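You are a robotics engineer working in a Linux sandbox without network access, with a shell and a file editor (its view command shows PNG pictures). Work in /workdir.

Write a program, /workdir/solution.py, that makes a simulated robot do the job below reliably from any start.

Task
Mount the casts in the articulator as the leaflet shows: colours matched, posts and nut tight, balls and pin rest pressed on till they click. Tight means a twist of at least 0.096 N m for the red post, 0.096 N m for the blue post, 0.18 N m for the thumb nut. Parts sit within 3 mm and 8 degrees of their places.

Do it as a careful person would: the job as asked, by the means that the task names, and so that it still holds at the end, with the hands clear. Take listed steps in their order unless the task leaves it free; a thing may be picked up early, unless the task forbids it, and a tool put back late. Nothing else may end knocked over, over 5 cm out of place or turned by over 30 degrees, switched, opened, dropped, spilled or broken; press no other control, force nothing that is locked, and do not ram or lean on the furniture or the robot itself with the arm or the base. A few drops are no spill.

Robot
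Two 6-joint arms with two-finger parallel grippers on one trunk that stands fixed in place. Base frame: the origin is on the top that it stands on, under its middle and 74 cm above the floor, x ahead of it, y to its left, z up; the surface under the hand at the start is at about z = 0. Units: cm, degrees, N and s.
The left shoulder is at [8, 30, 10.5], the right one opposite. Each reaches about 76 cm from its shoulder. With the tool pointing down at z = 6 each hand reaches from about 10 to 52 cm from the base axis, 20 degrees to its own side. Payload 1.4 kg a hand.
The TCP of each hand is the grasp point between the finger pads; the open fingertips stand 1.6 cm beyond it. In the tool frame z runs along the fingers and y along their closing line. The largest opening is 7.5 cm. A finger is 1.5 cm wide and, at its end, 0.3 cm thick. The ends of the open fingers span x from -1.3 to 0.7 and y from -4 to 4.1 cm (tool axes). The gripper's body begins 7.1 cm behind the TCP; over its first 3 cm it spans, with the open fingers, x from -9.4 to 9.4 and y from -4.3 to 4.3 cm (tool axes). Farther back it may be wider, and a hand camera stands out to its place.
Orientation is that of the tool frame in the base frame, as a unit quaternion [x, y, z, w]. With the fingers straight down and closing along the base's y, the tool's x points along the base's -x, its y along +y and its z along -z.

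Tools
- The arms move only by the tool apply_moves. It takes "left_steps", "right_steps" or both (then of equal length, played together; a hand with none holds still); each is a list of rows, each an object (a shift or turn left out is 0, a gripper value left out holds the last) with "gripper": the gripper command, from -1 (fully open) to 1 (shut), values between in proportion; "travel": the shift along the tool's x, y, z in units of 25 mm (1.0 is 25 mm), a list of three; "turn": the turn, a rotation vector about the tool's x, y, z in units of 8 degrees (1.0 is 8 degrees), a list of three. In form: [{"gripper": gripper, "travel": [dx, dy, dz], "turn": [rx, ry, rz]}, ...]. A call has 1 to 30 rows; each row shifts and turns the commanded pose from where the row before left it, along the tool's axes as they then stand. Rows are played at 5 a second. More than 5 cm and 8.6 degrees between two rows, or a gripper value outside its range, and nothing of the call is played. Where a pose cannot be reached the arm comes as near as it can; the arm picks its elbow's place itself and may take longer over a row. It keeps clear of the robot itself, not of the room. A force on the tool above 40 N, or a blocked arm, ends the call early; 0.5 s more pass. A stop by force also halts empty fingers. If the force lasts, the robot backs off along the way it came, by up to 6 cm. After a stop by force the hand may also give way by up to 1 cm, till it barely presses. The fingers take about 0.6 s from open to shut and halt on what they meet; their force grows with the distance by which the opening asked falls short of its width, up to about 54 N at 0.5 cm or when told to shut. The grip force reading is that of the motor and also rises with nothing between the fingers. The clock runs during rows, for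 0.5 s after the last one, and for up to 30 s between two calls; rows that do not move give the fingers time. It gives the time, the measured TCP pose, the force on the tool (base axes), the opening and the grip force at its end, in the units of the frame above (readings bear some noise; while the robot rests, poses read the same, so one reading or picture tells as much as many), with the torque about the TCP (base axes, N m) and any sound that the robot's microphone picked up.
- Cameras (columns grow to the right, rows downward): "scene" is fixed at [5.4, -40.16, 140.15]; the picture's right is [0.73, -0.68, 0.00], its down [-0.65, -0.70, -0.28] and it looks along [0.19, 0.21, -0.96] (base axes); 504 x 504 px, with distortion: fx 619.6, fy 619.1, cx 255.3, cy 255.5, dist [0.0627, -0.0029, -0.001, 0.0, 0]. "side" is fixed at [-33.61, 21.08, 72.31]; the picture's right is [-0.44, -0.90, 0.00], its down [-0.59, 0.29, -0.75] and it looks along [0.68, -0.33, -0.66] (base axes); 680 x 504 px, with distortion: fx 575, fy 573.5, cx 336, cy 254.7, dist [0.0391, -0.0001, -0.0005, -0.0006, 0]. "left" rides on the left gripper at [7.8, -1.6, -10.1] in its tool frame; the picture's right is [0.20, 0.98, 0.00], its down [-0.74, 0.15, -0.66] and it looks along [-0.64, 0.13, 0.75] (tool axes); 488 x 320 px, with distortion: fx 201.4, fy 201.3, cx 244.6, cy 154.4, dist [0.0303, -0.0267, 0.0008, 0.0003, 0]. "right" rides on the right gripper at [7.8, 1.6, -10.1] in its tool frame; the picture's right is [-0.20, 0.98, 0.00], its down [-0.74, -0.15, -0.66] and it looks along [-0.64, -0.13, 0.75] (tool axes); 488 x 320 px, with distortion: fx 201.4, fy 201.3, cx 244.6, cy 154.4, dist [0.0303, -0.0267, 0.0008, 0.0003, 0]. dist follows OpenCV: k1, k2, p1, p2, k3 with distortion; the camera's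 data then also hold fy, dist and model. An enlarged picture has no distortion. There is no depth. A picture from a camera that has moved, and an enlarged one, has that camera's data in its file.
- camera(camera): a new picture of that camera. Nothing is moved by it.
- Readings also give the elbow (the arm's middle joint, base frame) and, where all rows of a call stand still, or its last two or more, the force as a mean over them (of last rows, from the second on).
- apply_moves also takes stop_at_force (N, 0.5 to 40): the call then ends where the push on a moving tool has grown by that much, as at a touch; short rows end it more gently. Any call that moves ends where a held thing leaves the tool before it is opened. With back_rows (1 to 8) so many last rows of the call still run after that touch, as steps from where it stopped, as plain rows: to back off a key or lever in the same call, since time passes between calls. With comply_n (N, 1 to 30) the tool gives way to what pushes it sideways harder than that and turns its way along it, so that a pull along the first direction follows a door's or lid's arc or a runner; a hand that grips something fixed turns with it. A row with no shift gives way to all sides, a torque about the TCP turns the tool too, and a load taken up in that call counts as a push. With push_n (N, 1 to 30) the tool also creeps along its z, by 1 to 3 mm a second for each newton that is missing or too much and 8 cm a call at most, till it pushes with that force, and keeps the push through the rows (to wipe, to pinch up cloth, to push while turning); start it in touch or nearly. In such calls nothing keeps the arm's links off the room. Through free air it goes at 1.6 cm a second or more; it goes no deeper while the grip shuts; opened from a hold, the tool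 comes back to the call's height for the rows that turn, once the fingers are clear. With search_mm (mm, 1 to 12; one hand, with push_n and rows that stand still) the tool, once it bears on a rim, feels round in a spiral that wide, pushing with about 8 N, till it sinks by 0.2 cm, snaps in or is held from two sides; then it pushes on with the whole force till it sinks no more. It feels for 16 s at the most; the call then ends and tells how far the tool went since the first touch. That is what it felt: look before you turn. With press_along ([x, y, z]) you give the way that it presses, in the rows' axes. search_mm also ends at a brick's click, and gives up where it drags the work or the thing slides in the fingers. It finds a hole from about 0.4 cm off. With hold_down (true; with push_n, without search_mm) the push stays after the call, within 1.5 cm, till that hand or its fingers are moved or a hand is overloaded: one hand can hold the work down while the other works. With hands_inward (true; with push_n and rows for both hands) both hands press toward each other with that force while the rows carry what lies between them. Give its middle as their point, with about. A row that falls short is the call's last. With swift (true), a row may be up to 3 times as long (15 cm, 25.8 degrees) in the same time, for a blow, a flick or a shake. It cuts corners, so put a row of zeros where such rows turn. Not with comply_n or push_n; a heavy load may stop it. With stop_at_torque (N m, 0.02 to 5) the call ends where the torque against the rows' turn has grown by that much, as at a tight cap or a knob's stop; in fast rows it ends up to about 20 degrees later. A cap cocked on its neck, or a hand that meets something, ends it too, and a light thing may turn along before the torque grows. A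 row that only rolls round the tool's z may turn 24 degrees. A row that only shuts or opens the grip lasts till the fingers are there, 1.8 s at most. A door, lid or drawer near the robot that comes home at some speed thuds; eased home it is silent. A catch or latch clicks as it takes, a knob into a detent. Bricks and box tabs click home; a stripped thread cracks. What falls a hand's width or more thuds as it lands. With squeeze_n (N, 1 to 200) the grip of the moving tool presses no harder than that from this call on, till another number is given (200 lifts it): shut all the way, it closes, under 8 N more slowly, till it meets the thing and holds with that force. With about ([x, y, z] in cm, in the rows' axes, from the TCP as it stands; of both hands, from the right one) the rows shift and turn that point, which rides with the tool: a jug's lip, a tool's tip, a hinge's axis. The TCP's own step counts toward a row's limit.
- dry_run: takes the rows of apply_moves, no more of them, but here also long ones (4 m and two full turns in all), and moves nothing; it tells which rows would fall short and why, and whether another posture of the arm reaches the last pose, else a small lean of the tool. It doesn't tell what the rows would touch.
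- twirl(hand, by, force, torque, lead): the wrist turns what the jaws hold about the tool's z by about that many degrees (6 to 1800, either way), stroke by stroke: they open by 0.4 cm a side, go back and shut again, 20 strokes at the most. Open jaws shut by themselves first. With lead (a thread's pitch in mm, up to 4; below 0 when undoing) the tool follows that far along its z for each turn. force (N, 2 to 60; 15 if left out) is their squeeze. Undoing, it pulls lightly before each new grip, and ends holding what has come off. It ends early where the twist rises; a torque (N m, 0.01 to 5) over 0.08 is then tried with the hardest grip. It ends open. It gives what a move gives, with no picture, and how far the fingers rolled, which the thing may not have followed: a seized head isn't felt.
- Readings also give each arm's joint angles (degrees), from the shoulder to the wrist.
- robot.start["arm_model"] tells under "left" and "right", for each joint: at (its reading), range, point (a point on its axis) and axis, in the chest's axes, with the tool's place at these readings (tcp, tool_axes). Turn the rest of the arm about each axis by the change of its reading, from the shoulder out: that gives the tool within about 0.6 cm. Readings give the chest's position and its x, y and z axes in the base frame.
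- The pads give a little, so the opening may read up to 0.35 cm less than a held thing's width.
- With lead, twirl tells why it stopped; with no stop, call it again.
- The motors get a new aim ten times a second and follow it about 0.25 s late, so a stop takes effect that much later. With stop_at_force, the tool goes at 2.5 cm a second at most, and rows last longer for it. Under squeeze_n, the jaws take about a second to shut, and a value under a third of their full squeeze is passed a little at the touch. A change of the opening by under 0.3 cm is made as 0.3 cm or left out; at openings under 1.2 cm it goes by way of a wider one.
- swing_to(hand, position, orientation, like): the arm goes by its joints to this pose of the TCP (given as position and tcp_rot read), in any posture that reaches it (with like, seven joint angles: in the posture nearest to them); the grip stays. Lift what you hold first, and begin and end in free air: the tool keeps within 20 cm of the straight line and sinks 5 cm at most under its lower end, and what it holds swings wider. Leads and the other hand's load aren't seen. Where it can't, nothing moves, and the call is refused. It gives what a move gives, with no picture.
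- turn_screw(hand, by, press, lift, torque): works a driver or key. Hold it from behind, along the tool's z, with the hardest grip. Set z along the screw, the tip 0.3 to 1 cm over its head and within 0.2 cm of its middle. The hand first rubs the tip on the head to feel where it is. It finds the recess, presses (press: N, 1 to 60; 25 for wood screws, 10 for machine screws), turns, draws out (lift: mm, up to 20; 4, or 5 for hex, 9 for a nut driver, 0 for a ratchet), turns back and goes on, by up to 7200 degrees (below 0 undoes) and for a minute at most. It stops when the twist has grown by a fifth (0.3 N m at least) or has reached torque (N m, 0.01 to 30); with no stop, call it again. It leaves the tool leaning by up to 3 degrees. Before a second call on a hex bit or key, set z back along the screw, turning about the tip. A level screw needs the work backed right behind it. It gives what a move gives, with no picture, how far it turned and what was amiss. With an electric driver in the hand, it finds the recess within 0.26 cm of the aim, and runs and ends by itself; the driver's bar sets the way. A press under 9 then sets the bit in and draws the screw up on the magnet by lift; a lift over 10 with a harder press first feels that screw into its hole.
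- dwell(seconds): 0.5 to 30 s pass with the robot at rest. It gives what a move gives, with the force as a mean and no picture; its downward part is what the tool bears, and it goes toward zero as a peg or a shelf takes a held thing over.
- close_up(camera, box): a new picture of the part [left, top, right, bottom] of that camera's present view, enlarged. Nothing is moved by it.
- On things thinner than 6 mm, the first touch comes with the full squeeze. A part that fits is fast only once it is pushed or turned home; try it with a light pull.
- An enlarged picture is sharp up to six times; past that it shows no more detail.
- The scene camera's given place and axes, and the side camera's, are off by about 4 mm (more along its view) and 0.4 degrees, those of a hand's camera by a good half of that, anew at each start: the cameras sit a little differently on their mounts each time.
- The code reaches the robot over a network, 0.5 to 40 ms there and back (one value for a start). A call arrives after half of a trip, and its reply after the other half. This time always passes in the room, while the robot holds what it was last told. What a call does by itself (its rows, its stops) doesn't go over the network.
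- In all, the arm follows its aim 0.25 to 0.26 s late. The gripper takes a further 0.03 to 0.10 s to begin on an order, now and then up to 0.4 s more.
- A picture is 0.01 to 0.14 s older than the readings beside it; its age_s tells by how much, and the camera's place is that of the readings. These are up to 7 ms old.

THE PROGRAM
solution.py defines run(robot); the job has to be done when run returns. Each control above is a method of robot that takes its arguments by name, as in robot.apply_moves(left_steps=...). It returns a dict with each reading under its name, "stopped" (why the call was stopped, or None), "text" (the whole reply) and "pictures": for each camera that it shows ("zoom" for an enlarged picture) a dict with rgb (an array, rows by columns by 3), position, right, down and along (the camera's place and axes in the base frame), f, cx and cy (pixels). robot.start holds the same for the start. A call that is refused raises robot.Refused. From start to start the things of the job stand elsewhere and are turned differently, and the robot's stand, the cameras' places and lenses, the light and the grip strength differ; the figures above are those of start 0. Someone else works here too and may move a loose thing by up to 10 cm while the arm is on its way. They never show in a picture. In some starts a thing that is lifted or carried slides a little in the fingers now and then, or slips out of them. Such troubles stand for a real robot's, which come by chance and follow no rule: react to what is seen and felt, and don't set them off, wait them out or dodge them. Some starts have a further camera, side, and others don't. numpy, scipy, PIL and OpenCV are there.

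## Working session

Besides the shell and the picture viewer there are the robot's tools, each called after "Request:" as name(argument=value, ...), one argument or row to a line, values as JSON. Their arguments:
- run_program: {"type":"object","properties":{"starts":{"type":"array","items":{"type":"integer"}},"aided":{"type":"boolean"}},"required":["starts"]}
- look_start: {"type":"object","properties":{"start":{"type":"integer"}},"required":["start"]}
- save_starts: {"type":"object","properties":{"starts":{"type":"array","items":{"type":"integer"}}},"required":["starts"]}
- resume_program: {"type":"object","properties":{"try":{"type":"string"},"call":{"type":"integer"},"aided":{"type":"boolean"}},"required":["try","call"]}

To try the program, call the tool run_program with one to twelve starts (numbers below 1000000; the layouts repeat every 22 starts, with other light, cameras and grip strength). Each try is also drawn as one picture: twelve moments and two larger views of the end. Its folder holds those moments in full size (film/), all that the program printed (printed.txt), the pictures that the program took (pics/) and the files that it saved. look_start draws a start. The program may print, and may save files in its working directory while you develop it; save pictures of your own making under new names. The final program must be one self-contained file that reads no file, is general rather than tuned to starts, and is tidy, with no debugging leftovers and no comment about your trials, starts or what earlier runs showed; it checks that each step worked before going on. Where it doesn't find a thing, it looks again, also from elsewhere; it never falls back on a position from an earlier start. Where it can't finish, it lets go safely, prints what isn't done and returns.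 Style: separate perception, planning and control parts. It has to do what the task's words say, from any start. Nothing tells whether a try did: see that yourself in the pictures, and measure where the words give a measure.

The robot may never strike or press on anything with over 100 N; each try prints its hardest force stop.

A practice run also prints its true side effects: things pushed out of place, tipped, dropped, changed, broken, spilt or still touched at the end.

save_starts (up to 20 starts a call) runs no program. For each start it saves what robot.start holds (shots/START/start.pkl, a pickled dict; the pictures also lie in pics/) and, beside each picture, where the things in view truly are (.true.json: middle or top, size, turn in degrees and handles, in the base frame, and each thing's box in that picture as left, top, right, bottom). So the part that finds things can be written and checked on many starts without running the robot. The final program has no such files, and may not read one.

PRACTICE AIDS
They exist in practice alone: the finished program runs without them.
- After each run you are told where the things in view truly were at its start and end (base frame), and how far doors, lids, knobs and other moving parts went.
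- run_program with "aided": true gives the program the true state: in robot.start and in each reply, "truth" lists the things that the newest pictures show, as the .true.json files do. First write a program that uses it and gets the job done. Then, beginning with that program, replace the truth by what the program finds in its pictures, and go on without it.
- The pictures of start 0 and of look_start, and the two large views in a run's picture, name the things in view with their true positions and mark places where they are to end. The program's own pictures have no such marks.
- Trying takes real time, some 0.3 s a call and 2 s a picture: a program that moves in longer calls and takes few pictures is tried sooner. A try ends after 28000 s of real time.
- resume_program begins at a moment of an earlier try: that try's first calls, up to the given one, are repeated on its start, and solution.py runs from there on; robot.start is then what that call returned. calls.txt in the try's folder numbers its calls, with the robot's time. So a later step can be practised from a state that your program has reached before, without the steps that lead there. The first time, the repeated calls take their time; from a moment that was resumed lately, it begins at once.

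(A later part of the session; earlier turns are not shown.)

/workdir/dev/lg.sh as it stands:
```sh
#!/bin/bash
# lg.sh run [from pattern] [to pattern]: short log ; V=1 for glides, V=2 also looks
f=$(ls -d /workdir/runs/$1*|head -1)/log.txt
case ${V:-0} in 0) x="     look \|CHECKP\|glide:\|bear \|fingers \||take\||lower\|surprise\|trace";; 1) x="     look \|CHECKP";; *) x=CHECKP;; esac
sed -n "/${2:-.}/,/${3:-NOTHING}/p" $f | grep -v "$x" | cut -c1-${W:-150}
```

```bash
cd /workdir && cat src/h_skills.py
```

```text
# ======================================================================================
# Control: taking, placing, screwing and pressing
# ======================================================================================

PITCH, HARDEST = 0.1, 200
WRIST_FRICTION = 0.08
CASTS, STACK_PUSH = ("lower cast", "wax bite", "upper cast"), 14.0
LOOKOUTS = 16
TIP = (0, 0, 1.55)
PECKS = 10


class Hunt:
    """Where a part goes on, counted from where it seems to; each miss makes a spot less likely.

    A camera is least sure of the distance, so the doubt is widest along its line of sight.
    """
    SPOTS = level(grid_of([(-0.6, -0.6), (0.61, 0.61)], 0.03), 0)

    def __init__(self, sight):
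        sight = unit(sight) * (1, 1, 0)
        along, across = self.SPOTS @ unit(sight), self.SPOTS @ np.cross(Z, unit(sight))
        self.odds = np.exp(-(((along + 0.025) / (0.13 + 0.14 * sight @ sight)) ** 2 + (across / 0.12) ** 2) / 2)

    def near(self, spots, width=0.09):
        return np.exp(-(norm(self.SPOTS - spots) / width) ** 2 / 2)

    def best(self):
        return self.SPOTS[(self.near(self.SPOTS[:, None]) @ self.odds).argmax()]

    def missed(self, *spots):
        for spot in spots:
            self.odds *= 1 - 0.7 * self.near(spot)


class Bench:
    """The robot at its table, with the skills that the job is made of."""

    def __init__(self, robot):
        self.belief = Belief()
        for side in SIDES:
            chain = Chain(robot.start["arm_model"][side], np.array(robot.start["chest position"]))
            self.belief.add_hand(side, chain, robot.start)
        self.eyes = Eyes(robot, self.belief)
        self.finder = Finder(self.belief, self.eyes)
        self.planner = Planner(self.belief, self.finder)
        self.arms = {side: Arm(robot, side, self.belief, self.eyes, self.planner.guards[side]) for side in SIDES}
        self.calibrated, self.turned, self.leg, self.base_slid = set(), {}, None, False
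        self.doubts = collections.Counter()

    def go(self, arm, joints, opening=None):
        if joints is None:
            raise Trouble(f"the {arm.side} arm does not reach there")
        for name in self.planner.held(arm.side):
            self.belief.sag(name, 0.07)
        arm.travel(self.planner.route(arm.side, joints, max(arm.opening, opening or 0)), opening)
        for name in self.planner.held(arm.side):
            self.belief.sag(name, 0.07)
            self.loosen_in_hand(name, (0.02, 0.005, 0.02), (0.1, 0.5, 0.1))

    def go_over(self, arm, T, height, opening=None):
        self.go(arm, self.planner.over(arm.side, T, height, opening or arm.opening), opening)
        if T[2, 3] < 7:
            self.look_round(arm)

    def look_round(self, arm):
        """Before a hand goes down among loose things, make sure that none of them has been moved."""
        near = [n for n in self.belief.known(self.finder.loose()) if norm((self.belief.pose(n) - arm.pose)[:2, 3]) < 24]
        for camera in ("scene", arm.side):
            for name in self.finder.gone(camera, near):
                raise Unseen(name)

    def park(self, arm, posture):
        if norm(arm.hand.joints - posture) > 5 * DEG:
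            self.go(arm, posture)

    def use(self, side):
        """Get one arm ready for work: the other one out of its way, and its own errors measured."""
        arm = self.arms[side]
        other = SIDES[side == "left"]
        self.park(self.arms[other], self.planner.parked(other))
        self.planner.working = side
        if side not in self.calibrated and self.belief.known(["base"]):
            self.calibrate(arm)
        return arm

    def calibrate(self, arm):
        for roll in (0, 60, -60):
            joints = self.planner.viewpoint(arm.side, point(self.belief.pose("base"), SHAPES["base"].centre), roll)
            if joints is not None:
                self.go(arm, joints, FULL_OPENING)
                self.eyes.see_fingers(arm.side)
                if not self.eyes.look(arm.side, ["base"])["base"].good and not roll:
                    raise Unseen("base")
        self.calibrated.add(arm.side)

    def lookouts(self):
        """Move the arms from one posture to the next; yields the camera that each one gives a new view.

        While it isn't known where the leaflet stands, the hands keep above its height.
        """
        yield "scene"
        if self.planner.working:
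            yield self.planner.working
        for swings in ((0, 0), (-30, -30), (40, -30), (-30, 40), (75, 0), (0, 75)):
            for swing, side in sorted(zip(swings, SIDES)):
                home = PARKINGS[0] if self.belief.known(["leaflet"]) else RAISED
                postures = np.array([home, STRETCHED]) + np.eye(6)[0] * swing * DEG
                with contextlib.suppress(Trouble):
                    self.park(self.arms[side], [*postures[self.planner.keeps_in(side, postures)], home][0])
            yield "scene"

    def look_down_on(self, spot, distance):
        """Bring the camera of the hand that gets there best over a spot, or near it; returns that camera."""
        inward = unit(level(TABLE_MIDDLE, 0).mean(0) - spot) * (1, 1, 0)
        sides = sorted(SIDES, key=lambda side: abs(norm(self.arms[side].chain.foot - spot) - 30))
        for aim, side in itertools.product(spot + np.outer((0, 0.5, 1), distance * inward), sides):
            if self.planner.viewpoint(side, aim, 0, distance) is not None:
                opening = None if self.planner.held(side) else FULL_OPENING
                self.go(self.use(side), self.planner.viewpoint(side, aim, 0, distance), opening)
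                return side
        raise Trouble("no hand gets a view there")

    def search(self, names):
        """Look from one place after the other till things are found; returns those that stay lost."""
        for camera in self.lookouts():
            names = self.finder.search(camera, names)
            if not names:
                return names
        for _ in range(LOOKOUTS):
            if set(names) - set(SCENERY[1:]):
                with contextlib.suppress(Trouble):
                    names = self.finder.search(self.look_down_on(self.finder.next_spot(), 18), names)
        return names

    def find(self, names):
        """Search for things anew, and ever less strictly, till all but scenery are found."""
        for name in names:
            self.finder.lose(name)
        while set(names := self.search(names)) - set(SCENERY):
            if not self.finder.relent():
                raise Trouble(f"not found: {', '.join(names)}")

    def loosen_in_hand(self, name, shift, turn):
        """Allow for a slide of a held part, given along the tool's axes."""
        back = adjoint(inverse(self.belief.frames[name].pose))
        self.belief.loosen(name, back @ spread(shift, turn) @ back.T)

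    def sight(self, camera, name):
        """Look at a part that is to be taken; where it does not plainly match, search around, in the end elsewhere."""
        fit, T = self.eyes.look(camera, [name])[name], self.belief.pose(name)
        if fit.match < SURE_MATCH and self.belief.frames[name].parent is None:
            self.doubts[name] += 1
            if self.doubts[name] % 4 == 3:
                self.finder.shun(name)
                raise Unseen(name)
            if name not in self.finder.search(camera, [name], T[:2, 3] + np.array([(-10, -10), (10, 10)])):
                gaps = [gap(self.belief.pose(name), T @ turn) for turn in alike(name, T)]
                if min(distance + 5 * angle for distance, angle in gaps) > 2:
                    raise Trouble(f"the {name} lies otherwise than was thought")
                return
            self.rest_on_table(name, T, T)
            fit = self.eyes.look(camera, [name])[name]
        if not fit.good:
            raise Unseen(name)
        if not self.finder.check_arrow(camera, name):
            raise Trouble(f"the {name} points elsewhere than was thought")

    def reach_for(self, arm, name, grip, lift):
        """Bring the open fingers around a part, looking at it on the way."""
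        def aim(height=0.0):
            return shifted(grip.on(self.belief.pose(name)), height * Z)

        over = self.corners(name)[:, 2].max() - carry(aim(), PAD)[:, 2].min()
        above = self.planner.eased(arm.side, aim(over + 2.5))
        aside = None if above is None else self.planner.aside(arm.side, above, grip.opening)
        if aside is not None:
            self.go(arm, aside, grip.opening)
            self.eyes.look(arm.side, [name])
        self.go_over(arm, aim(), over, grip.opening)
        self.sight(arm.side, name)
        arm.settle(aim(max(min(lift, over + 0.4), 0.6)), within=(0.3, 0.5), tries=3, pace=1.5)
        self.eyes.look(arm.side, [name])
        if "ball" in name and lies(self.belief.pose(name)):
            self.finder.check_dip(arm.side, name)
        arm.settle(aim(), within=(0.12, 0.1))
        self.eyes.look(arm.side, [name])
        arm.settle(aim(), within=(0.15, 0.12))

    def take(self, arm, step, grip):
        name = step.name
        lift = step.entry + 0.7 if self.belief.frames[name].parent == "base" else step.lift
        self.reach_for(arm, name, grip, lift)
        swing = gap(grip.on(self.belief.pose(name)), self.belief.pose(name) @ grip.pose)[1] / DEG
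        arm.fingers(0, squeeze_n=step.squeeze)
        if swing > 5:
            arm.call("dwell", seconds=0.5)
        if abs(arm.opening - grip.width) > 0.65:
            raise Trouble(f"the fingers missed the {name}")
        del self.doubts[name]
        self.belief.hang(name, arm.side)
        self.loosen_in_hand(name, (0.04, 0.15, 0.03), (1.5, 0.7, 3.0))
        if swing > 5:
            self.belief.put(name, arm.side, inverse(grip.pose), spread(0.1, swing / 3))
        arm.glide(shifted(arm.pose, lift * Z))
        self.belief.sag(name, 0.07)
        self.eyes.look(arm.side, [name])
        if arm.opening < grip.width - 0.7:
            raise Trouble(f"the {name} slid out of the fingers")
        if name in IN_BOARD:
            self.rise(arm, 2.5)

    def tool_for(self, name, T):
        """Where the hand has to be for the part that it holds to be at T."""
        return T @ inverse(self.belief.frames[name].pose)

    def watch(self, arm, name, onto, wide=False):
        """Look at a held part and at what it goes onto."""
        foot = self.belief.pose(name)[:3, 3]
        around = foot + level(circle(10.0 if wide else 3.0), -min(foot[2], 5.0 if wide else 1.5))
        return self.eyes.look(arm.side, [name, *onto], np.vstack([self.corners(name), around]))

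    def watch_base(self, arm, step):
        """Take a wide look at a held part over its seat, and make sure that the articulator is still there."""
        fits = self.watch(arm, step.name, step.onto, wide=True)
        in_view = [fits[name] for name in self.finder.family("base") if name in fits and fits[name].length > 5]
        if in_view and not any(fit.good for fit in in_view):
            raise Unseen("base")

    def corners(self, name):
        return carry(self.belief.pose(name), SHAPES[name].corners)

    def hold_at(self, arm, name, T, within=0.06, tries=3):
        arm.settle(self.tool_for(name, T), self.belief.frames[name].pose[:3, 3], (within, 0.15), tries)

    def line_up(self, arm, name, onto, goal, height):
        """Hold a part that high over its goal, till the cameras agree."""
        for attempt in range(4):
            self.hold_at(arm, name, shifted(goal(), height * Z))
            self.watch(arm, name, onto)
            if attempt == 0:
                self.eyes.look("scene", [name, *onto], np.vstack([self.corners(name), self.corners("base")]))
            miss = step_of(inverse(goal()) @ self.belief.pose(name))
            if norm(miss[:2]) < 0.08 and norm(miss[3:]) < 1.2 * DEG:
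                return

    def height(self, name, goal):
        return self.belief.pose(name)[2, 3] - goal()[2, 3]

    def look_for_height(self, arm, step, goal):
        """How high a held part is over its goal, after a move that may have shifted it in the fingers."""
        self.loosen_in_hand(step.name, 0.02, 0.5)
        self.watch(arm, step.name, step.onto)
        return self.height(step.name, goal)

    def sink(self, arm, step, goal, aside):
        """Lower a part under a light push till it stops."""
        name, stalls = step.name, 0
        height = self.height(name, goal)
        while height > step.rest + 0.1:
            inside = height < step.entry - 0.3
            here = (self.belief.pose(name)[:3, 3] - goal()[:3, 3]) * (1, 1, 0)
            stride = (0.5 if stalls else 1.5) if inside else max(height - step.entry, 0) + 0.5
            target = (here / 2 if inside else aside) + max(height - stride, step.rest - 0.3) * Z
            arm.glide(self.tool_for(name, shifted(goal(), target)), 0.3, learn=False)
            before, height = height, self.look_for_height(arm, step, goal)
            stalls = stalls + 1 if height > before - 0.1 else 0
            held_up = height > target[2] + 0.3 and abs(height - step.entry) < 0.2
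            if held_up or stalls > (2 if inside and height > step.rest + step.leeway else 0):
                break

    def push_on(self, arm, step, goal, aside):
        """Push a part that has stopped on a bevel, a little harder each time; returns whether it is on."""
        name = step.name
        stall = height = self.height(name, goal)
        T, foot = self.tool_for(name, shifted(goal(), aside + (stall - 0.1) * Z)), self.belief.frames[name].pose[:3, 3]
        for force in range(3, step.push + 1, 3):
            if step.rest + 0.25 < height < step.bevel:
                with contextlib.suppress(Halted):
                    arm.bear_down(T, foot, force)
                height = self.look_for_height(arm, step, goal)
        if height != stall:
            arm.relax()
            height = self.look_for_height(arm, step, goal)
        sunk = height < max(step.rest + step.leeway, min(stall, step.entry + 0.2) - 0.35)
        return sunk or step.pressed and arm.clicked

    def lower(self, arm, step, goal):
        """Line a held part up over its goal and lower it; where it lands on a rim, try around that spot."""
        name = step.name
        self.go_over(arm, self.tool_for(name, goal()), step.entry)
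        self.watch_base(arm, step)
        arm.glide(self.tool_for(name, shifted(goal(), (step.entry + 0.7) * Z)))
        self.watch_base(arm, step)
        hunt = Hunt((self.belief.pose(name) - self.belief.pose(f"{arm.side} camera"))[:3, 3])
        for _ in range(PECKS):
            aside = hunt.best()
            self.line_up(arm, name, step.onto, lambda: shifted(goal(), aside), step.entry + 0.3)
            self.sink(arm, step, goal, aside)
            if self.push_on(arm, step, goal, aside):
                return
            hunt.missed(aside, (self.belief.pose(name)[:3, 3] - goal()[:3, 3]) * (1, 1, 0))
            arm.glide(shifted(arm.pose, (step.entry + 0.4 - self.height(name, goal)) * Z), learn=False)
        raise Trouble(f"the {name} does not go on")

    def set_down(self, arm, name, T):
        """Stand or lay a held part on the table."""
        self.go_over(arm, self.tool_for(name, T), 0)
        self.watch(arm, name, ())
        self.hold_at(arm, name, shifted(T, 0.8 * Z), 0.2, 2)
        for depth in (0.1, 0.45, 0.8, 1.15):
            before = arm.pose[2, 3]
            arm.glide(self.tool_for(name, shifted(T, -depth * Z)), 0.3, learn=False)
            if depth > 0.1 and arm.pose[2, 3] > before - 0.18:
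                break
        landed = shifted(self.belief.pose(name), -self.height(name, lambda: T) * Z)
        upward = np.r_[landed[2, :3], 0, 0, 0]
        self.belief.absorb([(name, None, landed, np.outer(upward, upward) / 0.1 ** 2, np.zeros(6))])

    def let_go(self, arm, name, grip, parent, T):
        """Open the fingers, so that the part comes to rest at the height and the lean of the pose T."""
        belief = self.belief
        arm.fingers(grip.opening)
        belief.hang(name, parent)
        fall = max(belief.pose(name)[2, 3] - T[2, 3], 0)
        belief.frames[name].pose = shifted(belief.frames[name].pose, -fall * Z)
        belief.loosen(name, spread((0.1, 0.1, 0.06 + fall / 2), (1.5, 1.5, 2.0 * (name not in ROUND_PARTS))))
        self.rise_off(arm, name)

    def rise_off(self, arm, name):
        self.rise(arm, self.corners(name)[:, 2].max() - carry(arm.pose, PAD)[:, 2].min() + 1.0)

    def rise(self, arm, height):
        joints = self.planner.eased(arm.side, shifted(arm.pose, height * Z))
        with contextlib.suppress(Halted):
            arm.glide(shifted(arm.pose, height * Z) if joints is None else arm.hand.true_pose(joints))

    def seat(self, step):
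        """Where a part belongs: on what it goes onto, as that truly stands."""
        base, under = self.belief.pose("base"), step.onto[0]
        foot = np.add(step.seat, step.entry * Z)
        astray = point(self.belief.pose(under) @ inverse(SEATS[under]), foot) - point(base, foot)
        if under in ROUND_PARTS:
            astray = point(self.belief.pose(under), (0, 0, foot[2] - SEATS[under][2, 3])) - point(base, foot)
        return shifted(base @ SEATS[step.name], astray * (1, 1, 0))

    def rest_on_table(self, name, T, like):
        """Believe a part to be about at T, with the height and the lean of the pose like."""
        T = pose((*T[:2, 3], like[2, 3]), rot(yaw_of(T @ inverse(like)) * Z) @ like[:3, :3])
        self.belief.put(name, None, T, spread(0.01, 0.1))
        self.belief.stir(name, 0.3, 3)

    def leave(self, name, leg):
        """Put a held part down on the table."""
        arm = self.use(leg.side)
        self.set_down(arm, name, leg.goal)
        self.let_go(arm, name, leg.grip, None, leg.goal)
        self.rest_on_table(name, self.belief.pose(name), leg.goal)
        self.eyes.look(arm.side, [name])

    def slide_base(self, leg):
        arm = self.use(leg.side)
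        self.reach_for(arm, "base", leg.grip, 1.5)
        arm.fingers(0, squeeze_n=40)
        self.belief.hang("base", arm.side)
        self.base_slid = True
        try:
            arm.settle(self.tool_for("base", shifted(leg.goal, 0.1 * Z)), within=(0.4, 0.4), tries=2, pace=0.5)
        finally:
            self.let_go(arm, "base", leg.grip, None, leg.goal)
            self.rest_on_table("base", self.belief.pose("base"), leg.goal)
            self.eyes.look(arm.side, ["base"])

    def inspect(self, name):
        """Take a near look at a loose part."""
        self.sight(self.look_down_on(point(self.belief.pose(name), SHAPES[name].centre), 10), name)

    def fetch(self, step):
        """Get a part into a grip in which it can go to its seat."""
        for _ in range(4):
            leg = self.planner.next_leg(step, self.seat(step))
            if leg is None:
                self.inspect(step.name)
                raise Trouble(f"no hand can bring the {step.name} to its place")
            self.leg = leg
            self.take(self.use(leg.side), step, leg.grip)
            if leg.last:
                return
            self.leave(step.name, leg)
        raise Trouble(f"no good grip on the {step.name}")

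    def place(self, step):
        """Put the held part on its seat."""
        name, arm = step.name, self.use(self.leg.side)
        for one in self.arms.values():
            one.clicked = False
        turn = flat_pose(0, 0, yaw_of(inverse(self.seat(step)) @ self.leg.goal))
        if name not in ROUND_PARTS:
            turn = min(alike(name, np.eye(4)), key=lambda one: gap(one, turn)[1])
        self.lower(arm, step, lambda: self.seat(step) @ turn)
        self.let_go(arm, name, self.leg.grip, "base", shifted(self.seat(step), step.rest * Z))

    def astray(self, step):
        """How far a part is off its seat: sideways, in height and by its turn."""
        T = inverse(self.seat(step)) @ self.belief.pose(step.name)
        turns = [flat_pose(0, 0, yaw_of(T))] if step.name in ROUND_PARTS else alike(step.name, T)
        return norm(T[:2, 3]), T[2, 3], min(gap(T, turn)[1] for turn in turns)

    def sits_right(self, step):
        aside, height, turn = self.astray(step)
        on_base = self.belief.frames[step.name].parent == "base"
        return on_base and aside < 0.4 and height < step.rest + 0.4 and turn < 8 * DEG

    def views_of(self, arm, name):
        """Yields cameras that see a thing, the hand's from one side after the other."""
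        yield arm.side
        yield "scene"
        for roll in (0, 60, -60):
            joints = self.planner.viewpoint(arm.side, point(self.belief.pose(name), SHAPES[name].centre), roll)
            if joints is not None:
                self.go(arm, joints)
                yield arm.side

    def check_seated(self, step, least_match):
        """Make sure that a part is on its seat. Each view counts by the length of outline that it shows."""
        name, arm, fits = step.name, self.use(self.leg.side), []
        for camera in self.views_of(arm, name):
            fits.append(self.eyes.look(camera, [name, *step.onto], self.corners(name))[name])
            match = sum(fit.match * fit.length for fit in fits) / (sum(fit.length for fit in fits) + 1)
            if match > least_match + 0.12:
                break
        if match < least_match:
            raise Unseen(name)
        if not self.sits_right(step):
            raise Trouble(f"the {name} does not sit right")
        self.bed_in(step, step.rest)

    def bed_in(self, step, height):
        """Take in that a part stands upright over its seat, at this height."""
        T = shifted(self.seat(step), height * Z)
        T = T @ flat_pose(0, 0, yaw_of(inverse(T) @ self.belief.pose(step.name)))
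        self.belief.insist(step.name, "base", inverse(self.belief.pose("base")) @ T, 0.08, (0.7, 0.7, 90))

    def click_on(self, step):
        if not any(arm.clicked for arm in self.arms.values()):
            self.press(step)
        self.belief.loosen(step.name, spread((0, 0, 0.3), 0))
        self.bed_in(step, 0)

    def press(self, step):
        """Press a part down with the fingertips, harder and harder till it clicks."""
        name = step.name
        way = self.planner.somehow(lambda: self.planner.approach(name, PRESSES[name]))
        if way is None:
            raise Trouble(f"no hand can press the {name}")
        side, grip = way
        arm = self.use(side)

        def aim(height):
            return shifted(self.belief.pose(name) @ grip.pose, height * Z)

        self.go_over(arm, aim(0), 0, grip.opening)
        self.eyes.look(side, [name, *step.onto], self.corners(name))
        for height in (0.5, 0.3):
            arm.settle(aim(height), TIP, (0.1, 0.15), 3)
            self.eyes.look(side, [name, *step.onto], self.corners(name))
        with contextlib.suppress(Trouble):
            for force in range(0, 37, 4):
                arm.bear_down(aim(-0.2), TIP, force)
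                if arm.clicked:
                    break
        arm.regain_aim()
        self.rise(arm, 2.5)
        if not arm.clicked:
            raise Trouble(f"the {name} did not click")


class Screwing:
    """One hand at work on a part that sits on its thread. Angles count clockwise."""

    def __init__(self, bench, step):
        self.bench, self.belief, self.step, self.name = bench, bench.belief, step, step.name
        way = bench.planner.somehow(lambda: bench.planner.sweep(self.name, self.thread(), SCREW_GRIPS[self.name]))
        if way is None:
            raise Trouble(f"no hand can turn the {self.name}")
        side, self.grip, self.reach = way
        self.arm, self.friction = bench.use(side), WRIST_FRICTION
        bench.turned.setdefault(self.name, 0.0)

    @property
    def to_go(self):
        return self.step.turns * TURN - self.bench.turned[self.name]

    def thread(self):
        """The pose of the part, with the base's axes."""
        return pose(self.belief.pose(self.name)[:3, 3], self.belief.pose("base")[:3, :3])

    def come(self):
        grip = replace(self.grip, pose=inverse(self.belief.pose(self.name)) @ self.thread() @ self.grip.pose)
        self.bench.reach_for(self.arm, self.name, grip, 0.6)

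    def clamp(self, squeeze):
        self.arm.fingers(0, squeeze_n=squeeze)
        if abs(self.arm.opening - self.grip.width) > 0.6:
            raise Unseen(self.name)

    def turn(self, start, end, sunk=-0.02, push=0.0):
        if start != end:
            angles = np.linspace(start, end, int(abs(end - start) / (8 * DEG)) + 2)
            spiral = pose(np.outer(angles * PITCH / TURN + sunk, -Z), rot(np.outer(angles, -Z)))
            self.arm.trace(self.thread() @ spiral @ self.grip.pose, push)

    def stroke(self, start, end, squeeze=HARDEST, push=0.0):
        """Grip at one angle, turn to another, let go and return; gives the twist met."""
        bench, arm, step = self.bench, self.arm, self.step
        self.turn(0, start)
        self.clamp(squeeze)
        self.turn(start, end, 0.08 * (end > start and push >= 0), push)
        twist = arm.twist
        bench.turned[self.name] += end - start
        if push > 0:
            arm.relax()
        arm.fingers(self.grip.opening)
        self.turn(end, 0)
        self.belief.loosen(self.name, spread((0.02, 0.02, 0.08), (0.2, 0.2, 0)))
        self.belief.stir("base", 0.05, 0.5)
        bench.watch(arm, self.name, step.onto)
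        bench.bed_in(step, step.rest * max(self.to_go / (step.turns * TURN), 0))
        arm.settle(self.thread() @ self.grip.pose, within=(0.15, 0.15), tries=2)
        return twist

    def run_down(self):
        """Turn the part to just short of its seat, and learn what twist the wrist reads by its own friction."""
        angle = self.to_go - 0.25 * TURN
        count = int(np.ceil(angle / self.reach))
        self.friction = np.median([self.stroke(0, angle / count, 20) for _ in range(count)] or [self.friction])

    def tighten(self, push=0.0):
        """Turn with the hardest grip till the twist has risen enough twice."""
        tight = 0
        while tight < 2 and self.to_go > -3 * TURN:
            twist = self.stroke(0, min(self.reach, max(self.to_go + 45 * DEG, 50 * DEG)), push=push)
            tight += twist - self.friction > self.step.twist
        self.bench.turned[self.name] = self.step.turns * TURN
        if not tight:
            raise Trouble(f"the {self.name} does not get tight")

    def run(self):
        self.come()
        self.run_down()
        self.tighten()
        self.bench.rise_off(self.arm, self.name)


class StackScrewing(Screwing):
    """Screws the nut on, which drags the loose stack of casts round with it and shifts it in its play."""

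    def suppose(self, yaw):
        play = spread((0.15, 0.15, 0.05), (0.3, 0.3, 2.5))
        for name in CASTS:
            self.belief.put(name, "base", SEATS[name] @ flat_pose(0, 0, yaw), play.copy())

    def stack_yaw(self):
        """How far the upper cast is turned against the upper arm, by the best of fits from several starts."""
        eyes, side, tried = self.bench.eyes, self.arm.side, []
        picture = eyes.picture(side, self.bench.corners("upper cast"), 2.5)
        for yaw in (-9, -3, 3, 9):
            self.suppose(yaw * DEG)
            fits = eyes.fit(picture, side, ["upper cast", "upper arm"])
            tried.append((fits["upper cast"].match, yaw_of(inverse(fits["upper arm"].pose) @ fits["upper cast"].pose)))
        self.suppose(max(tried)[1])
        return max(tried)[1]

    def straighten(self):
        """While the nut is pulled up, the stack follows a small share of its turn; under a push it stays."""
        share, miss = 1.0, 0.0
        for _ in range(5):
            before, miss = miss, self.stack_yaw() - 1 * DEG
            if abs(miss) < 2.5 * DEG:
                return
            share *= 0.65 if miss * before < 0 else 1
            angle = min(share * (35 * DEG + 4.5 * abs(miss)), self.reach)
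            if miss > 0 and self.to_go < angle + 45 * DEG:
                self.stroke(angle, 0, push=STACK_PUSH)
            self.stroke(angle * (miss < 0), angle * (miss > 0), push=-2.0)

    def tighten(self, push=STACK_PUSH):
        self.straighten()
        super().tighten(push)

    def inspect(self):
        """How far the upper arm is off at its far end, which holds the pin, and how far the stack is turned."""
        yaws = []
        for name in ("orange plate", "upper arm", self.name):
            self.belief.stir(name, 0.15, 1)
        for camera in self.bench.views_of(self.arm, self.name):
            self.bench.eyes.look(camera, ["upper arm", "beam", "base", self.name])
            if camera == self.arm.side:
                yaws.append(self.stack_yaw())
        hole = SEATS["incisal pin"][:3, 3] * (1, 1, 0)
        off = point(self.belief.pose("upper arm"), hole) - point(self.belief.pose("base") @ SEATS["upper arm"], hole)
        return off * (1, 1, 0), np.median(yaws)

    def shift(self, way):
        """Shift the stack in its play by the nut. The soft arm gives, so the hand goes farther than that."""
        self.clamp(20)
        self.arm.settle(shifted(self.arm.pose, 1.7 * way), within=(0.05, 0.2), tries=3)
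        self.arm.fingers(self.grip.opening)

    def run(self):
        super().run()
        for _ in range(4):
            off, yaw = self.inspect()
            if norm(off) < 0.13 and abs(yaw) < 4.5 * DEG:
                return
            self.come()
            if abs(yaw) < 4.5 * DEG:
                self.shift(-off)
            else:
                self.stroke(min(90 * DEG, self.reach), 0)
                self.tighten()
            self.bench.rise_off(self.arm, self.name)
```

```bash
cd /workdir && cat src/i_job.py src/f_steps.py
```

```text
# ======================================================================================
# The job
# ======================================================================================

ATTEMPTS = 10


class Job:
    """Goes through the leaflet's steps, and gets over what goes wrong in each."""

    def __init__(self, robot):
        self.bench = Bench(robot)
        self.belief, self.placed, self.done = self.bench.belief, set(), []

    def survey(self):
        bench = self.bench
        lost = bench.finder.search("scene", [name for name in SHAPES if name not in IN_BOARD])
        for arm in bench.arms.values():
            bench.park(arm, PARKINGS[0])
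        with contextlib.suppress(Trouble):
            bench.find(lost)

    def get_ready(self):
        """Measure the errors of both arms, and slide the base a little if a stud is too near an arm's foot."""
        bench = self.bench
        for side in sorted(set(SIDES) - bench.calibrated, reverse=True):
            bench.use(side)
        begun = self.placed or bench.base_slid or self.belief.root(STEPS[0].name)
        leg = None if begun else bench.planner.room_for_posts()
        if leg:
            bench.slide_base(leg)

    def keep_track(self):
        """Find again whatever has been moved or lost."""
        loose = self.bench.finder.loose()
        known = self.belief.known(loose)
        lost = self.bench.finder.gone("scene", known) + [n for n in loose if n not in known and n not in SCENERY]
        if lost:
            self.bench.find(lost)

    def mount(self, step):
        """Bring a part onto its seat. One that may have got there by itself has to show more plainly."""
        bench, by_hand = self.bench, not self.bench.sits_right(step)
        if by_hand:
            if self.belief.root(step.name) is None:
                bench.fetch(step)
            bench.place(step)
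        T = inverse(self.belief.pose("base")) @ self.belief.pose(step.name)
        bench.finder.haunts[step.name, "base"] = T, spread((0.2, 0.2, 0.3), 3)
        bench.check_seated(step, 0.33 if by_hand else 0.42)
        self.placed.add(step.name)

    def attempt(self, step):
        bench = self.bench
        self.keep_track()
        self.get_ready()
        if step.name not in self.placed:
            self.mount(step)
        if step.turns:
            (Screwing if step.onto[0] == "base" else StackScrewing)(bench, step).run()
        if step.pressed:
            bench.click_on(step)

    def recover(self, step, trouble):
        """Get the hand clear, find out where the part is, and put it down if it needs a new grip.

        A push fit that has gone on is let go, as lifting it would lift the articulator too.
        """
        bench, name = self.bench, step.name
        held = self.belief.root(name)
        arm = bench.arms[held or bench.planner.working or "left"]
        arm.call("dwell", seconds=0.5)
        aside, height, _ = bench.astray(step)
        gone_on = step.pressed and aside < 0.3 and height < step.rest + step.leeway
        if held and not gone_on and arm.opening > bench.leg.grip.width - 0.7:
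            bench.rise(arm, max(step.entry + 1 - height, 1) if aside < 1.5 else 1)
        else:
            arm.fingers(min(max(arm.opening, 1) + 1.3, FULL_OPENING))
            bench.rise(arm, 3)
            if held:
                self.track_dropped(step, aside < 0.6)
        if isinstance(trouble, Unseen):
            self.relocate(trouble.name)
        if self.belief.root(name) and not (isinstance(trouble, Unseen) and bench.leg.last):
            self.put_away(name)

    def put_away(self, name, fall=0.0):
        bench = self.bench
        legs = bench.planner.put_away(bench.leg.side, name, bench.leg.grip, fall)
        if legs:
            bench.leave(name, legs[0])

    def track_dropped(self, step, over_seat):
        """A part that slipped out right over its seat may have gone on by itself, or likewise back into the board."""
        bench, name = self.bench, step.name
        from_board = inverse(self.belief.pose("board") @ IN_BOARD.get(name, pose())) @ self.belief.pose(name)
        if over_seat:
            self.belief.put(name, "base", pose(np.add(step.seat, step.rest * Z)), spread((0.2, 0.2, 0.3), 3))
        elif name in IN_BOARD and norm(from_board[:2, 3]) < 1:
            bench.finder.put_on(name, "board")
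        else:
            bench.finder.lose(name)

    def relocate(self, name):
        """Search for a thing; one that stood in the board may have been moved with that."""
        self.placed.discard(name)
        if self.belief.frames[name].parent == "board":
            self.bench.find(["board"])
        self.bench.find([name])

    def do(self, step):
        trouble = None
        for attempt in range(ATTEMPTS):
            self.bench.planner.restless = 0.7 * max(attempt - 1, 0)
            try:
                if trouble:
                    self.recover(step, trouble)
                self.attempt(step)
                self.done.append(step.name)
                return
            except Trouble as new:
                trouble = new
        self.give_up(step)
        raise trouble

    def give_up(self, step):
        """Leave the part on the table if it is still in the hand."""
        with contextlib.suppress(Trouble):
            self.recover(step, Trouble())
        for fall in (0.0, 0.6, 1.2):
            with contextlib.suppress(Trouble):
                if self.belief.root(step.name):
                    self.put_away(step.name, fall)

    def withdraw(self):
        for arm in self.bench.arms.values():
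            with contextlib.suppress(Trouble):
                self.bench.park(arm, PARKINGS[0])


def run(robot):
    job = Job(robot)
    try:
        job.survey()
        for step in STEPS:
            job.do(step)
    except Trouble as trouble:
        print(f"Stopped: {trouble}. Not done: {', '.join(step.name for step in STEPS if step.name not in job.done)}.")
    job.withdraw()
# ======================================================================================
# Planning: the leaflet's steps
# ======================================================================================


@dataclass
class Step:
    """How one part goes on. Its seat is given in the base's frame, and the heights count from there.

    The part first meets what it goes onto at the height entry, and sinks to the height rest;
    it counts as on where it stops no more than leeway above that. One that stops below the height
    bevel takes a push (N). One that is screwed goes on by so many turns, till it bears the twist (N m).
    """
    name: str
    seat: tuple
    onto: tuple
    entry: float
    rest: float = 0.0
    leeway: float = 0.35
    bevel: float = 0.0
    push: int = 6
    lift: float = 1.5
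    squeeze: float = 20.0
    pressed: bool = False
    turns: int = 0
    twist: float = 0.0


STEPS = [
    Step("blue post", (5.5, 5.8, 1.5), ("base",), 1.2, 0.42, lift=2.0, squeeze=25, turns=4, twist=0.096),
    Step("red post", (-5.5, 5.8, 1.5), ("base",), 1.2, 0.42, lift=2.0, squeeze=25, turns=4, twist=0.096),
    Step("beam", (0, 5.8, 8.3), ("base", "red post", "blue post"), 2.0, squeeze=30),
    Step("blue ball", (5.5, 5.8, 9.3), ("blue post", "beam"), 1.0, 0.2, 0.4,
         bevel=1.5, push=9, squeeze=35, pressed=True),
    Step("red ball", (-5.5, 5.8, 9.3), ("red post", "beam"), 1.0, 0.2, 0.4,
         bevel=1.5, push=9, squeeze=35, pressed=True),
    Step("green plate", (0, 0, 1.5), ("base",), 0.6, bevel=0.56),
    Step("pin rest", (0, -6.8, 1.5), ("base",), 0.7, 0.2, bevel=0.66, pressed=True),
    Step("lower cast", (0, 0, 2.5), ("green plate",), 0.6, bevel=0.56),
    Step("wax bite", (0, 0.55, 5.8), ("lower cast",), 0.5, leeway=0.45, squeeze=4),
    Step("upper cast", (0, 0, 6.4), ("wax bite", "lower cast"), 0.7),
    Step("orange plate", (0, 0, 10.15), ("upper cast",), 0.6, bevel=0.56),
    Step("upper arm", (0, 0, 10.85), ("orange plate", "red ball", "blue ball"), 2.1, squeeze=40),
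    Step("incisal pin", (0, -6.8, 2.7), ("upper arm",), 9.6, lift=3.5, squeeze=30),
    Step("thumb nut", (0, 0, 12.05), ("orange plate", "upper arm"), 1.15, 0.57, turns=6, twist=0.18),
]
SEATS = {"base": np.eye(4)} | {step.name: pose(step.seat) for step in STEPS}
```

```bash
cd /workdir && V=2 W=170 dev/lg.sh 052_start282 | head -150; cat dev/trf.py | head -60
```

```text
[0 0s] survey
[2 0s]       confirm scene base MISSED off 0.5 score 0.77 ['best 0.76(array([0.63, 0.79, 0.99], dtype=float32), np.float64(0.7752279735033857))', 'row 0.76 m0.51 l117']
[13 0s]       confirm scene wax bite MISSED off 1.7 score 0.69 ['best 0.64(array([0.59], dtype=float32), np.float64(0.5890583004802465))']
[15 0s]    arrow scene orange plate True
[17 0s]    arrow scene green plate True
[25 0s]    search scene 16 lost ['base', 'wax box', 'upper cast', 'wax bite', 'red ball']
[26 50s]    swing left [-0.  0. -0.  0. -0. -0.]
[28 52s]    swing left [-0.1 -0.1 -0.1  0.3  0.2  0.1]
[29 53s]    swing right [-0. -0.  0. -0.  0. -0.]
[31 56s]    swing right [ 0.2 -0.5  0.5 -0.3  0.2  0.1]
[31 56s] |find [base, wax box, upper cast, wax bite, red ball]
[35 56s]       confirm scene base MISSED off 1.5 score 0.63 ['best 0.00']
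[37 56s]       confirm scene upper cast MISSED off 1.6 score 0.89 ['best 0.90(array([0.88], dtype=float32), np.float64(0.8759222396571809))', 'row 0.90 m0.23 l69', 'row 0
[39 56s]       confirm scene wax bite MISSED off 1.2 score 0.61 ['best 0.58(array([0.53], dtype=float32), np.float64(0.5293433533774481))']
[44 56s]    search scene 5 lost ['base', 'upper cast', 'wax bite', 'red ball']
[48 56s]       confirm scene base MISSED off 1.6 score 0.62 ['best 0.00']
[49 56s]       confirm scene upper cast MISSED off 1.6 score 0.89 ['best 0.89(array([0.88], dtype=float32), np.float64(0.875662745015385))', 'row 0.89 m0.21 l69', 'row 0.
[51 56s]       confirm scene wax bite MISSED off 1.2 score 0.61 ['best 0.58(array([0.53], dtype=float32), np.float64(0.5289320415920681))']
[56 56s]    search scene 4 lost ['base', 'upper cast', 'wax bite', 'red ball']
[60 92s]       confirm scene base MISSED off 2.5 score 0.63 ['best 0.00']
[62 92s]      surprise upper cast as scene sees it 23
[62 92s]      surprise upper cast as scene sees it 23
[62 92s]      surprise upper cast as scene sees it 22
[62 92s]      surprise upper cast as scene sees it 22
[62 92s]      surprise upper cast as scene sees it 21
[64 92s]       confirm scene red ball MISSED off 1.3 score 0.79 ['best 0.72(array([0.38, 0.89], dtype=float32), np.float64(0.6350121006325936))', 'row 0.72 m0.63 l1', 'ro
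[68 92s]    search scene 4 lost ['base', 'red ball']
[70 106s]       at truth base shows 0.55 score 0.61 top [ 0.7  15.71 -0.68  3.71]
[72 106s]       at truth red ball shows 0.00 score 0.82 top [  0.8   28.73 -31.91   3.53]
[72 106s]       at truth red ball shows 0.00 score 0.61 top [ 0.77 33.58  0.16  0.  ]
[73 106s]       confirm scene red ball MISSED off 1.3 score 0.80 ['best 0.73(array([0.4 , 0.89], dtype=float32), np.float64(0.645054704764104))', 'row 0.73 m0.62 l1', 'ro
[77 106s]    search scene 2 lost ['base', 'red ball']
[80 116s]       at truth base shows 0.31 score 0.59 top [ 0.7  15.71 -0.68  3.71]
[82 116s]       at truth red ball shows 0.97 score 0.95 top [  0.9   28.28 -32.36   3.14]
[82 116s]       at truth red ball shows 1.00 score 0.72 top [ 0.77 31.97 -3.07  5.11]
[83 116s]    search scene 2 lost ['base']
[86 126s]       at truth base shows 0.60 score 0.63 top [ 0.7  15.71 -0.68  3.71]
[88 126s]       confirm scene base MISSED off 1.5 score 0.62 ['best 0.00']
[89 126s]    search scene 1 lost ['base']
[92 135s]       at truth base shows 0.12 score 0.58 top [ 0.69 15.71 -0.68  3.71]
[94 135s]    search scene 1 lost ['base']
[96 144s]    look down on [16.  0.  0.] left
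[97 144s]       at truth base shows 0.87 score 0.55 top [ 0.71 15.71 -4.64  3.71]
[99 144s]    search left 1 lost ['base']
[102 151s]    swing right [-0.  -0.   0.4 -0.2  0.2  0. ]
[102 151s]    look down on [ 28. -32.   0.] right
[103 151s]       at truth base shows 0.43 score 0.68 top [  0.69  22.64 -22.45   2.38]
[104 151s]       confirm right base MISSED off 1.8 score 0.69 ['best 0.66(array([0.61, 1.  , 0.4 ], dtype=float32), np.float64(0.6463805026897609))', 'row 0.66 m0.46 l117
[104 151s]    search right 1 lost ['base']
[106 160s]    look down on [ 20. -24.   0.] left
[107 160s]       at truth base shows 0.97 score 0.48 top [  0.66  21.65 -28.39   2.38]
[109 160s]    search left 1 lost ['base']
[110 166s]    look down on [36. 44.  0.] left
[111 166s]       at truth base shows 0.00 score 0.40 top None
[111 166s]    search left 1 lost ['base']
[113 172s]    look down on [ 8. 44.  0.] right
[114 172s]       at truth base shows 0.00 score 0.40 top None
[114 172s]    search right 1 lost ['base']
[116 181s]    look down on [0. 4. 0.] left
[117 181s]       at truth base shows 0.51 score 0.52 top [ 0.59 15.71 -0.68  3.71]
[117 181s]    search left 1 lost ['base']
[119 188s]    look down on [ 64. -56.   0.] right
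[120 188s]       at truth base shows 0.00 score 0.40 top None
[120 188s]    search right 1 lost ['base']
[123 197s]    swing left [-0.  -0.   0.  -0.4 -0.3 -0.2]
[123 197s]    look down on [-8. 16.  0.] left
[124 197s]       at truth base shows 0.69 score 0.53 top [  0.62  16.7  -36.31   2.48]
[125 197s]    search left 1 lost ['base']
[127 208s]    look down on [-4. 36.  0.] right
[128 208s]       at truth base shows 0.00 score 0.40 top [ 0.58 34.52 51.78  0.1 ]
[128 208s]    search right 1 lost ['base']
[129 213s]    look down on [ 64. -32.   0.] right
[130 213s]       at truth base shows 0.00 score 0.40 top None
[130 213s]    search right 1 lost ['base']
[131 216s]    look down on [ 44. -64.   0.] right
[132 216s]       at truth base shows 0.00 score 0.40 top None
[132 216s]    search right 1 lost ['base']
[133 222s]    look down on [16. 48.  0.] right
[134 222s]       at truth base shows 0.00 score 0.40 top [ 0.46 35.51 53.76  5.71]
[134 222s]    search right 1 lost ['base']
[136 231s]    look down on [ 12. -28.   0.] left
[137 231s]       at truth base shows 1.00 score 0.51 top [  0.63  22.64 -42.25   3.9 ]
[139 231s]    search left 1 lost ['base']
[141 237s]    swing left [-0.2  0.2 -0.   0.  -0.2 -0.3]
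[142 240s]    look down on [ 76. -52.   0.] right
[143 240s]       at truth base shows 0.00 score 0.40 top [  0.5   87.96 -16.51   5.33]
[143 240s]    search right 1 lost ['base']
[145 248s]    look down on [0. 0. 0.] left
[146 248s]       at truth base shows 0.78 score 0.53 top [  0.59  23.63 -31.36   0.95]
[146 248s]    search left 1 lost ['base']
[147 254s]    look down on [24. 48.  0.] left
[148 254s]       at truth base shows 0.00 score 0.40 top [ 0.61 44.42 21.1   2.38]
[149 254s]    search left 1 lost ['base']
[150 254s]       at truth base shows 0.60 score 0.63 top [ 0.77 15.71 -0.68  3.71]
[153 254s]    search scene 1 lost ['base']
[154 254s]       at truth base shows 0.00 score 0.40 top [ 0.67 43.43 22.09  5.43]
[157 254s]    search left 1 lost ['base']
[159 262s]       at truth base shows 0.60 score 0.63 top [ 0.77 15.71 -0.68  3.71]
[162 262s]    search scene 1 lost ['base']
[164 267s]       at truth base shows 0.55 score 0.62 top [ 0.77 15.71 -0.68  3.71]
[167 267s]    search scene 1 lost ['base']
[169 273s]    swing left [ 0.1  0.1 -0.1  0.   0.2  0. ]
[170 273s]       at truth base shows 0.55 score 0.63 top [ 0.77 15.71 -0.68  3.71]
[173 273s]    search scene 1 lost ['base']
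[175 280s]    swing left [ 0.   0.1  0.1  0.1  0.  -0.1]
[177 283s]    swing right [-0.2 -0.3  0.3 -0.2 -0.2  0.2]
[178 283s]       at truth base shows 0.31 score 0.59 top [ 0.77 15.71 -0.68  3.71]
[181 283s]    search scene 1 lost ['base']
[184 292s]       at truth base shows 0.60 score 0.63 top [ 0.76 14.72  0.31  3.9 ]
[187 292s]    search scene 1 lost ['base']
[189 300s]    swing left [ 0.  -0.1  0.1  0.4 -0.1 -0.6]
[191 304s]    swing right [-0.1  0.5 -0.4  0.2 -0.  -0.1]
[192 304s]       at truth base shows 0.13 score 0.58 top [ 0.76 14.72  0.31  3.9 ]
[195 304s]    search scene 1 lost ['base']
[197 314s]    look down on [16.  0.  0.] left
[198 314s]       at truth base shows 0.85 score 0.60 top [ 0.76 15.71 -4.64  3.71]
[201 314s]    search left 1 lost ['base']
[202 319s]    look down on [ 16. -28.   0.] left
[203 319s]       at truth base shows 0.97 score 0.61 top [  0.7   21.65 -40.27   3.81]
[206 319s]    search left 1 lost ['base']
[208 331s]    look down on [ 4. 40.  0.] right
[209 331s]       at truth base shows 0.00 score 0.40 top [ 0.76 45.41 45.84  5.43]
[212 331s]    search right 1 lost ['base']
[215 342s]    swing left [ 0.1 -0.2  0.2 -0.3  0.   0.1]
[215 342s]    look down on [0. 4. 0.] left
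[216 342s]       at truth base shows 0.51 score 0.57 top [ 0.69 11.75 -3.65  4.28]
[219 342s]    search left 1 lost ['base']
[221 349s]    swing left [ 0.2 -0.1 -0.1  0.1  0.1  0.1]
[223 352s]    swing right [ 0.1 -0.3  0.4 -0.2 -0.1 -0.1]
[223 352s]    look down on [ 64. -56.   0.] right
[224 352s]       at truth base shows 0.00 score 0.40 top [  0.53  67.18 -26.41   3.43]
[224 352s]    search right 1 lost ['base']
[226 356s]    swing right [ 0.2 -0.1  0.3  0.1  0.1  0.1]
[228 362s]    swing left [ 0.1 -0.   0.1 -0.4 -0.1 -0.1]
[228 362s]    look down on [-8. 16.  0.] left
[229 362s]       at truth base shows 0.70 score 0.59 top [  0.67  17.69 -47.19   3.81]
[232 362s]    search left 1 lost ['base']
[234 373s]    look down on [12. 44.  0.] right
[235 373s]       at truth base shows 0.00 score 0.40 top [ 0.72 43.43 24.07  5.52]
[238 373s]    search right 1 lost ['base']
[240 381s]    swing right [-0.   0.2 -0.1 -0.1 -0.1 -0.1]
[240 381s]    look down on [ 44. -64.   0.] right
[241 381s]       at truth base shows 0.00 score 0.40 top None
[241 381s]    search right 1 lost ['base']
[242 384s]    look down on [ 32. -36.   0.] right
[243 384s]       at truth base shows 0.01 score 0.46 top [  0.64  50.35 -26.41   4.76]
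[245 384s]    search right 1 lost ['base']
[246 390s]    look down on [-4. 36.  0.] right
[247 390s]       at truth base shows 0.00 score 0.40 top [ 0.82 37.49 29.02  0.48]
[250 390s]    search right 1 lost ['base']
def _tpos(name):
    t=Spy.truth.get(name); return None if t is None else np.array(t['centre'][:2])
_search=Finder.search; _confirm=Finder.confirm; _efit=Eyes.fit; NOTE=[]
def efit(s,pic,cam,names):
    f=_efit(s,pic,cam,names); fr=sys._getframe(1)
    if fr.f_code.co_name=='confirm': NOTE.append('row %.2f m%.2f l%.0f'%(fr.f_locals['row'][0],f[names[0]].match,f[names[0]].length))
    return f
Eyes.fit=efit
_sus=View.suspects
def sus(s,probes,spots,yaws):
    r=_sus(s,probes,spots,yaws); fr=sys._getframe(1)
    if fr.f_code.co_name=='confirm': NOTE.append('best %.2f'%(r[0,0] if len(r) else 0)+(str(s.by_colour(probes,r[0])) if len(r) else ''))
    elif fr.f_code.co_name=='seek' and len(fr.f_back.f_locals['names'])<4:
        p=_tpos(fr.f_locals['name'])
        if p is not None:
            g=grid_of([p-1.5,p+1.5],.3); sc=max(s.score(probes,g,y).max() for y in yaws)
            log('      at truth',fr.f_locals['name'],'shows %.2f score %.2f'%(s.shows(level(p[None],0)+probes.points).mean(),sc),'top',r[0] if len(r) else None)
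    return r
View.suspects=sus
def confirm(s,camera,name,stance,row,table):
    NOTE.clear(); r=_confirm(s,camera,name,stance,row,table); p=_tpos(name); d=-1 if p is None else norm(row[1:3]-p)
    if r!=(d<3) and d>=0 or os.environ.get('ALL'): log('      confirm',camera,name,'%s off %.1f score %.2f'%('FALSE' if r else 'MISSED',d,row[0]),NOTE)
    return r
Finder.confirm=confirm
```

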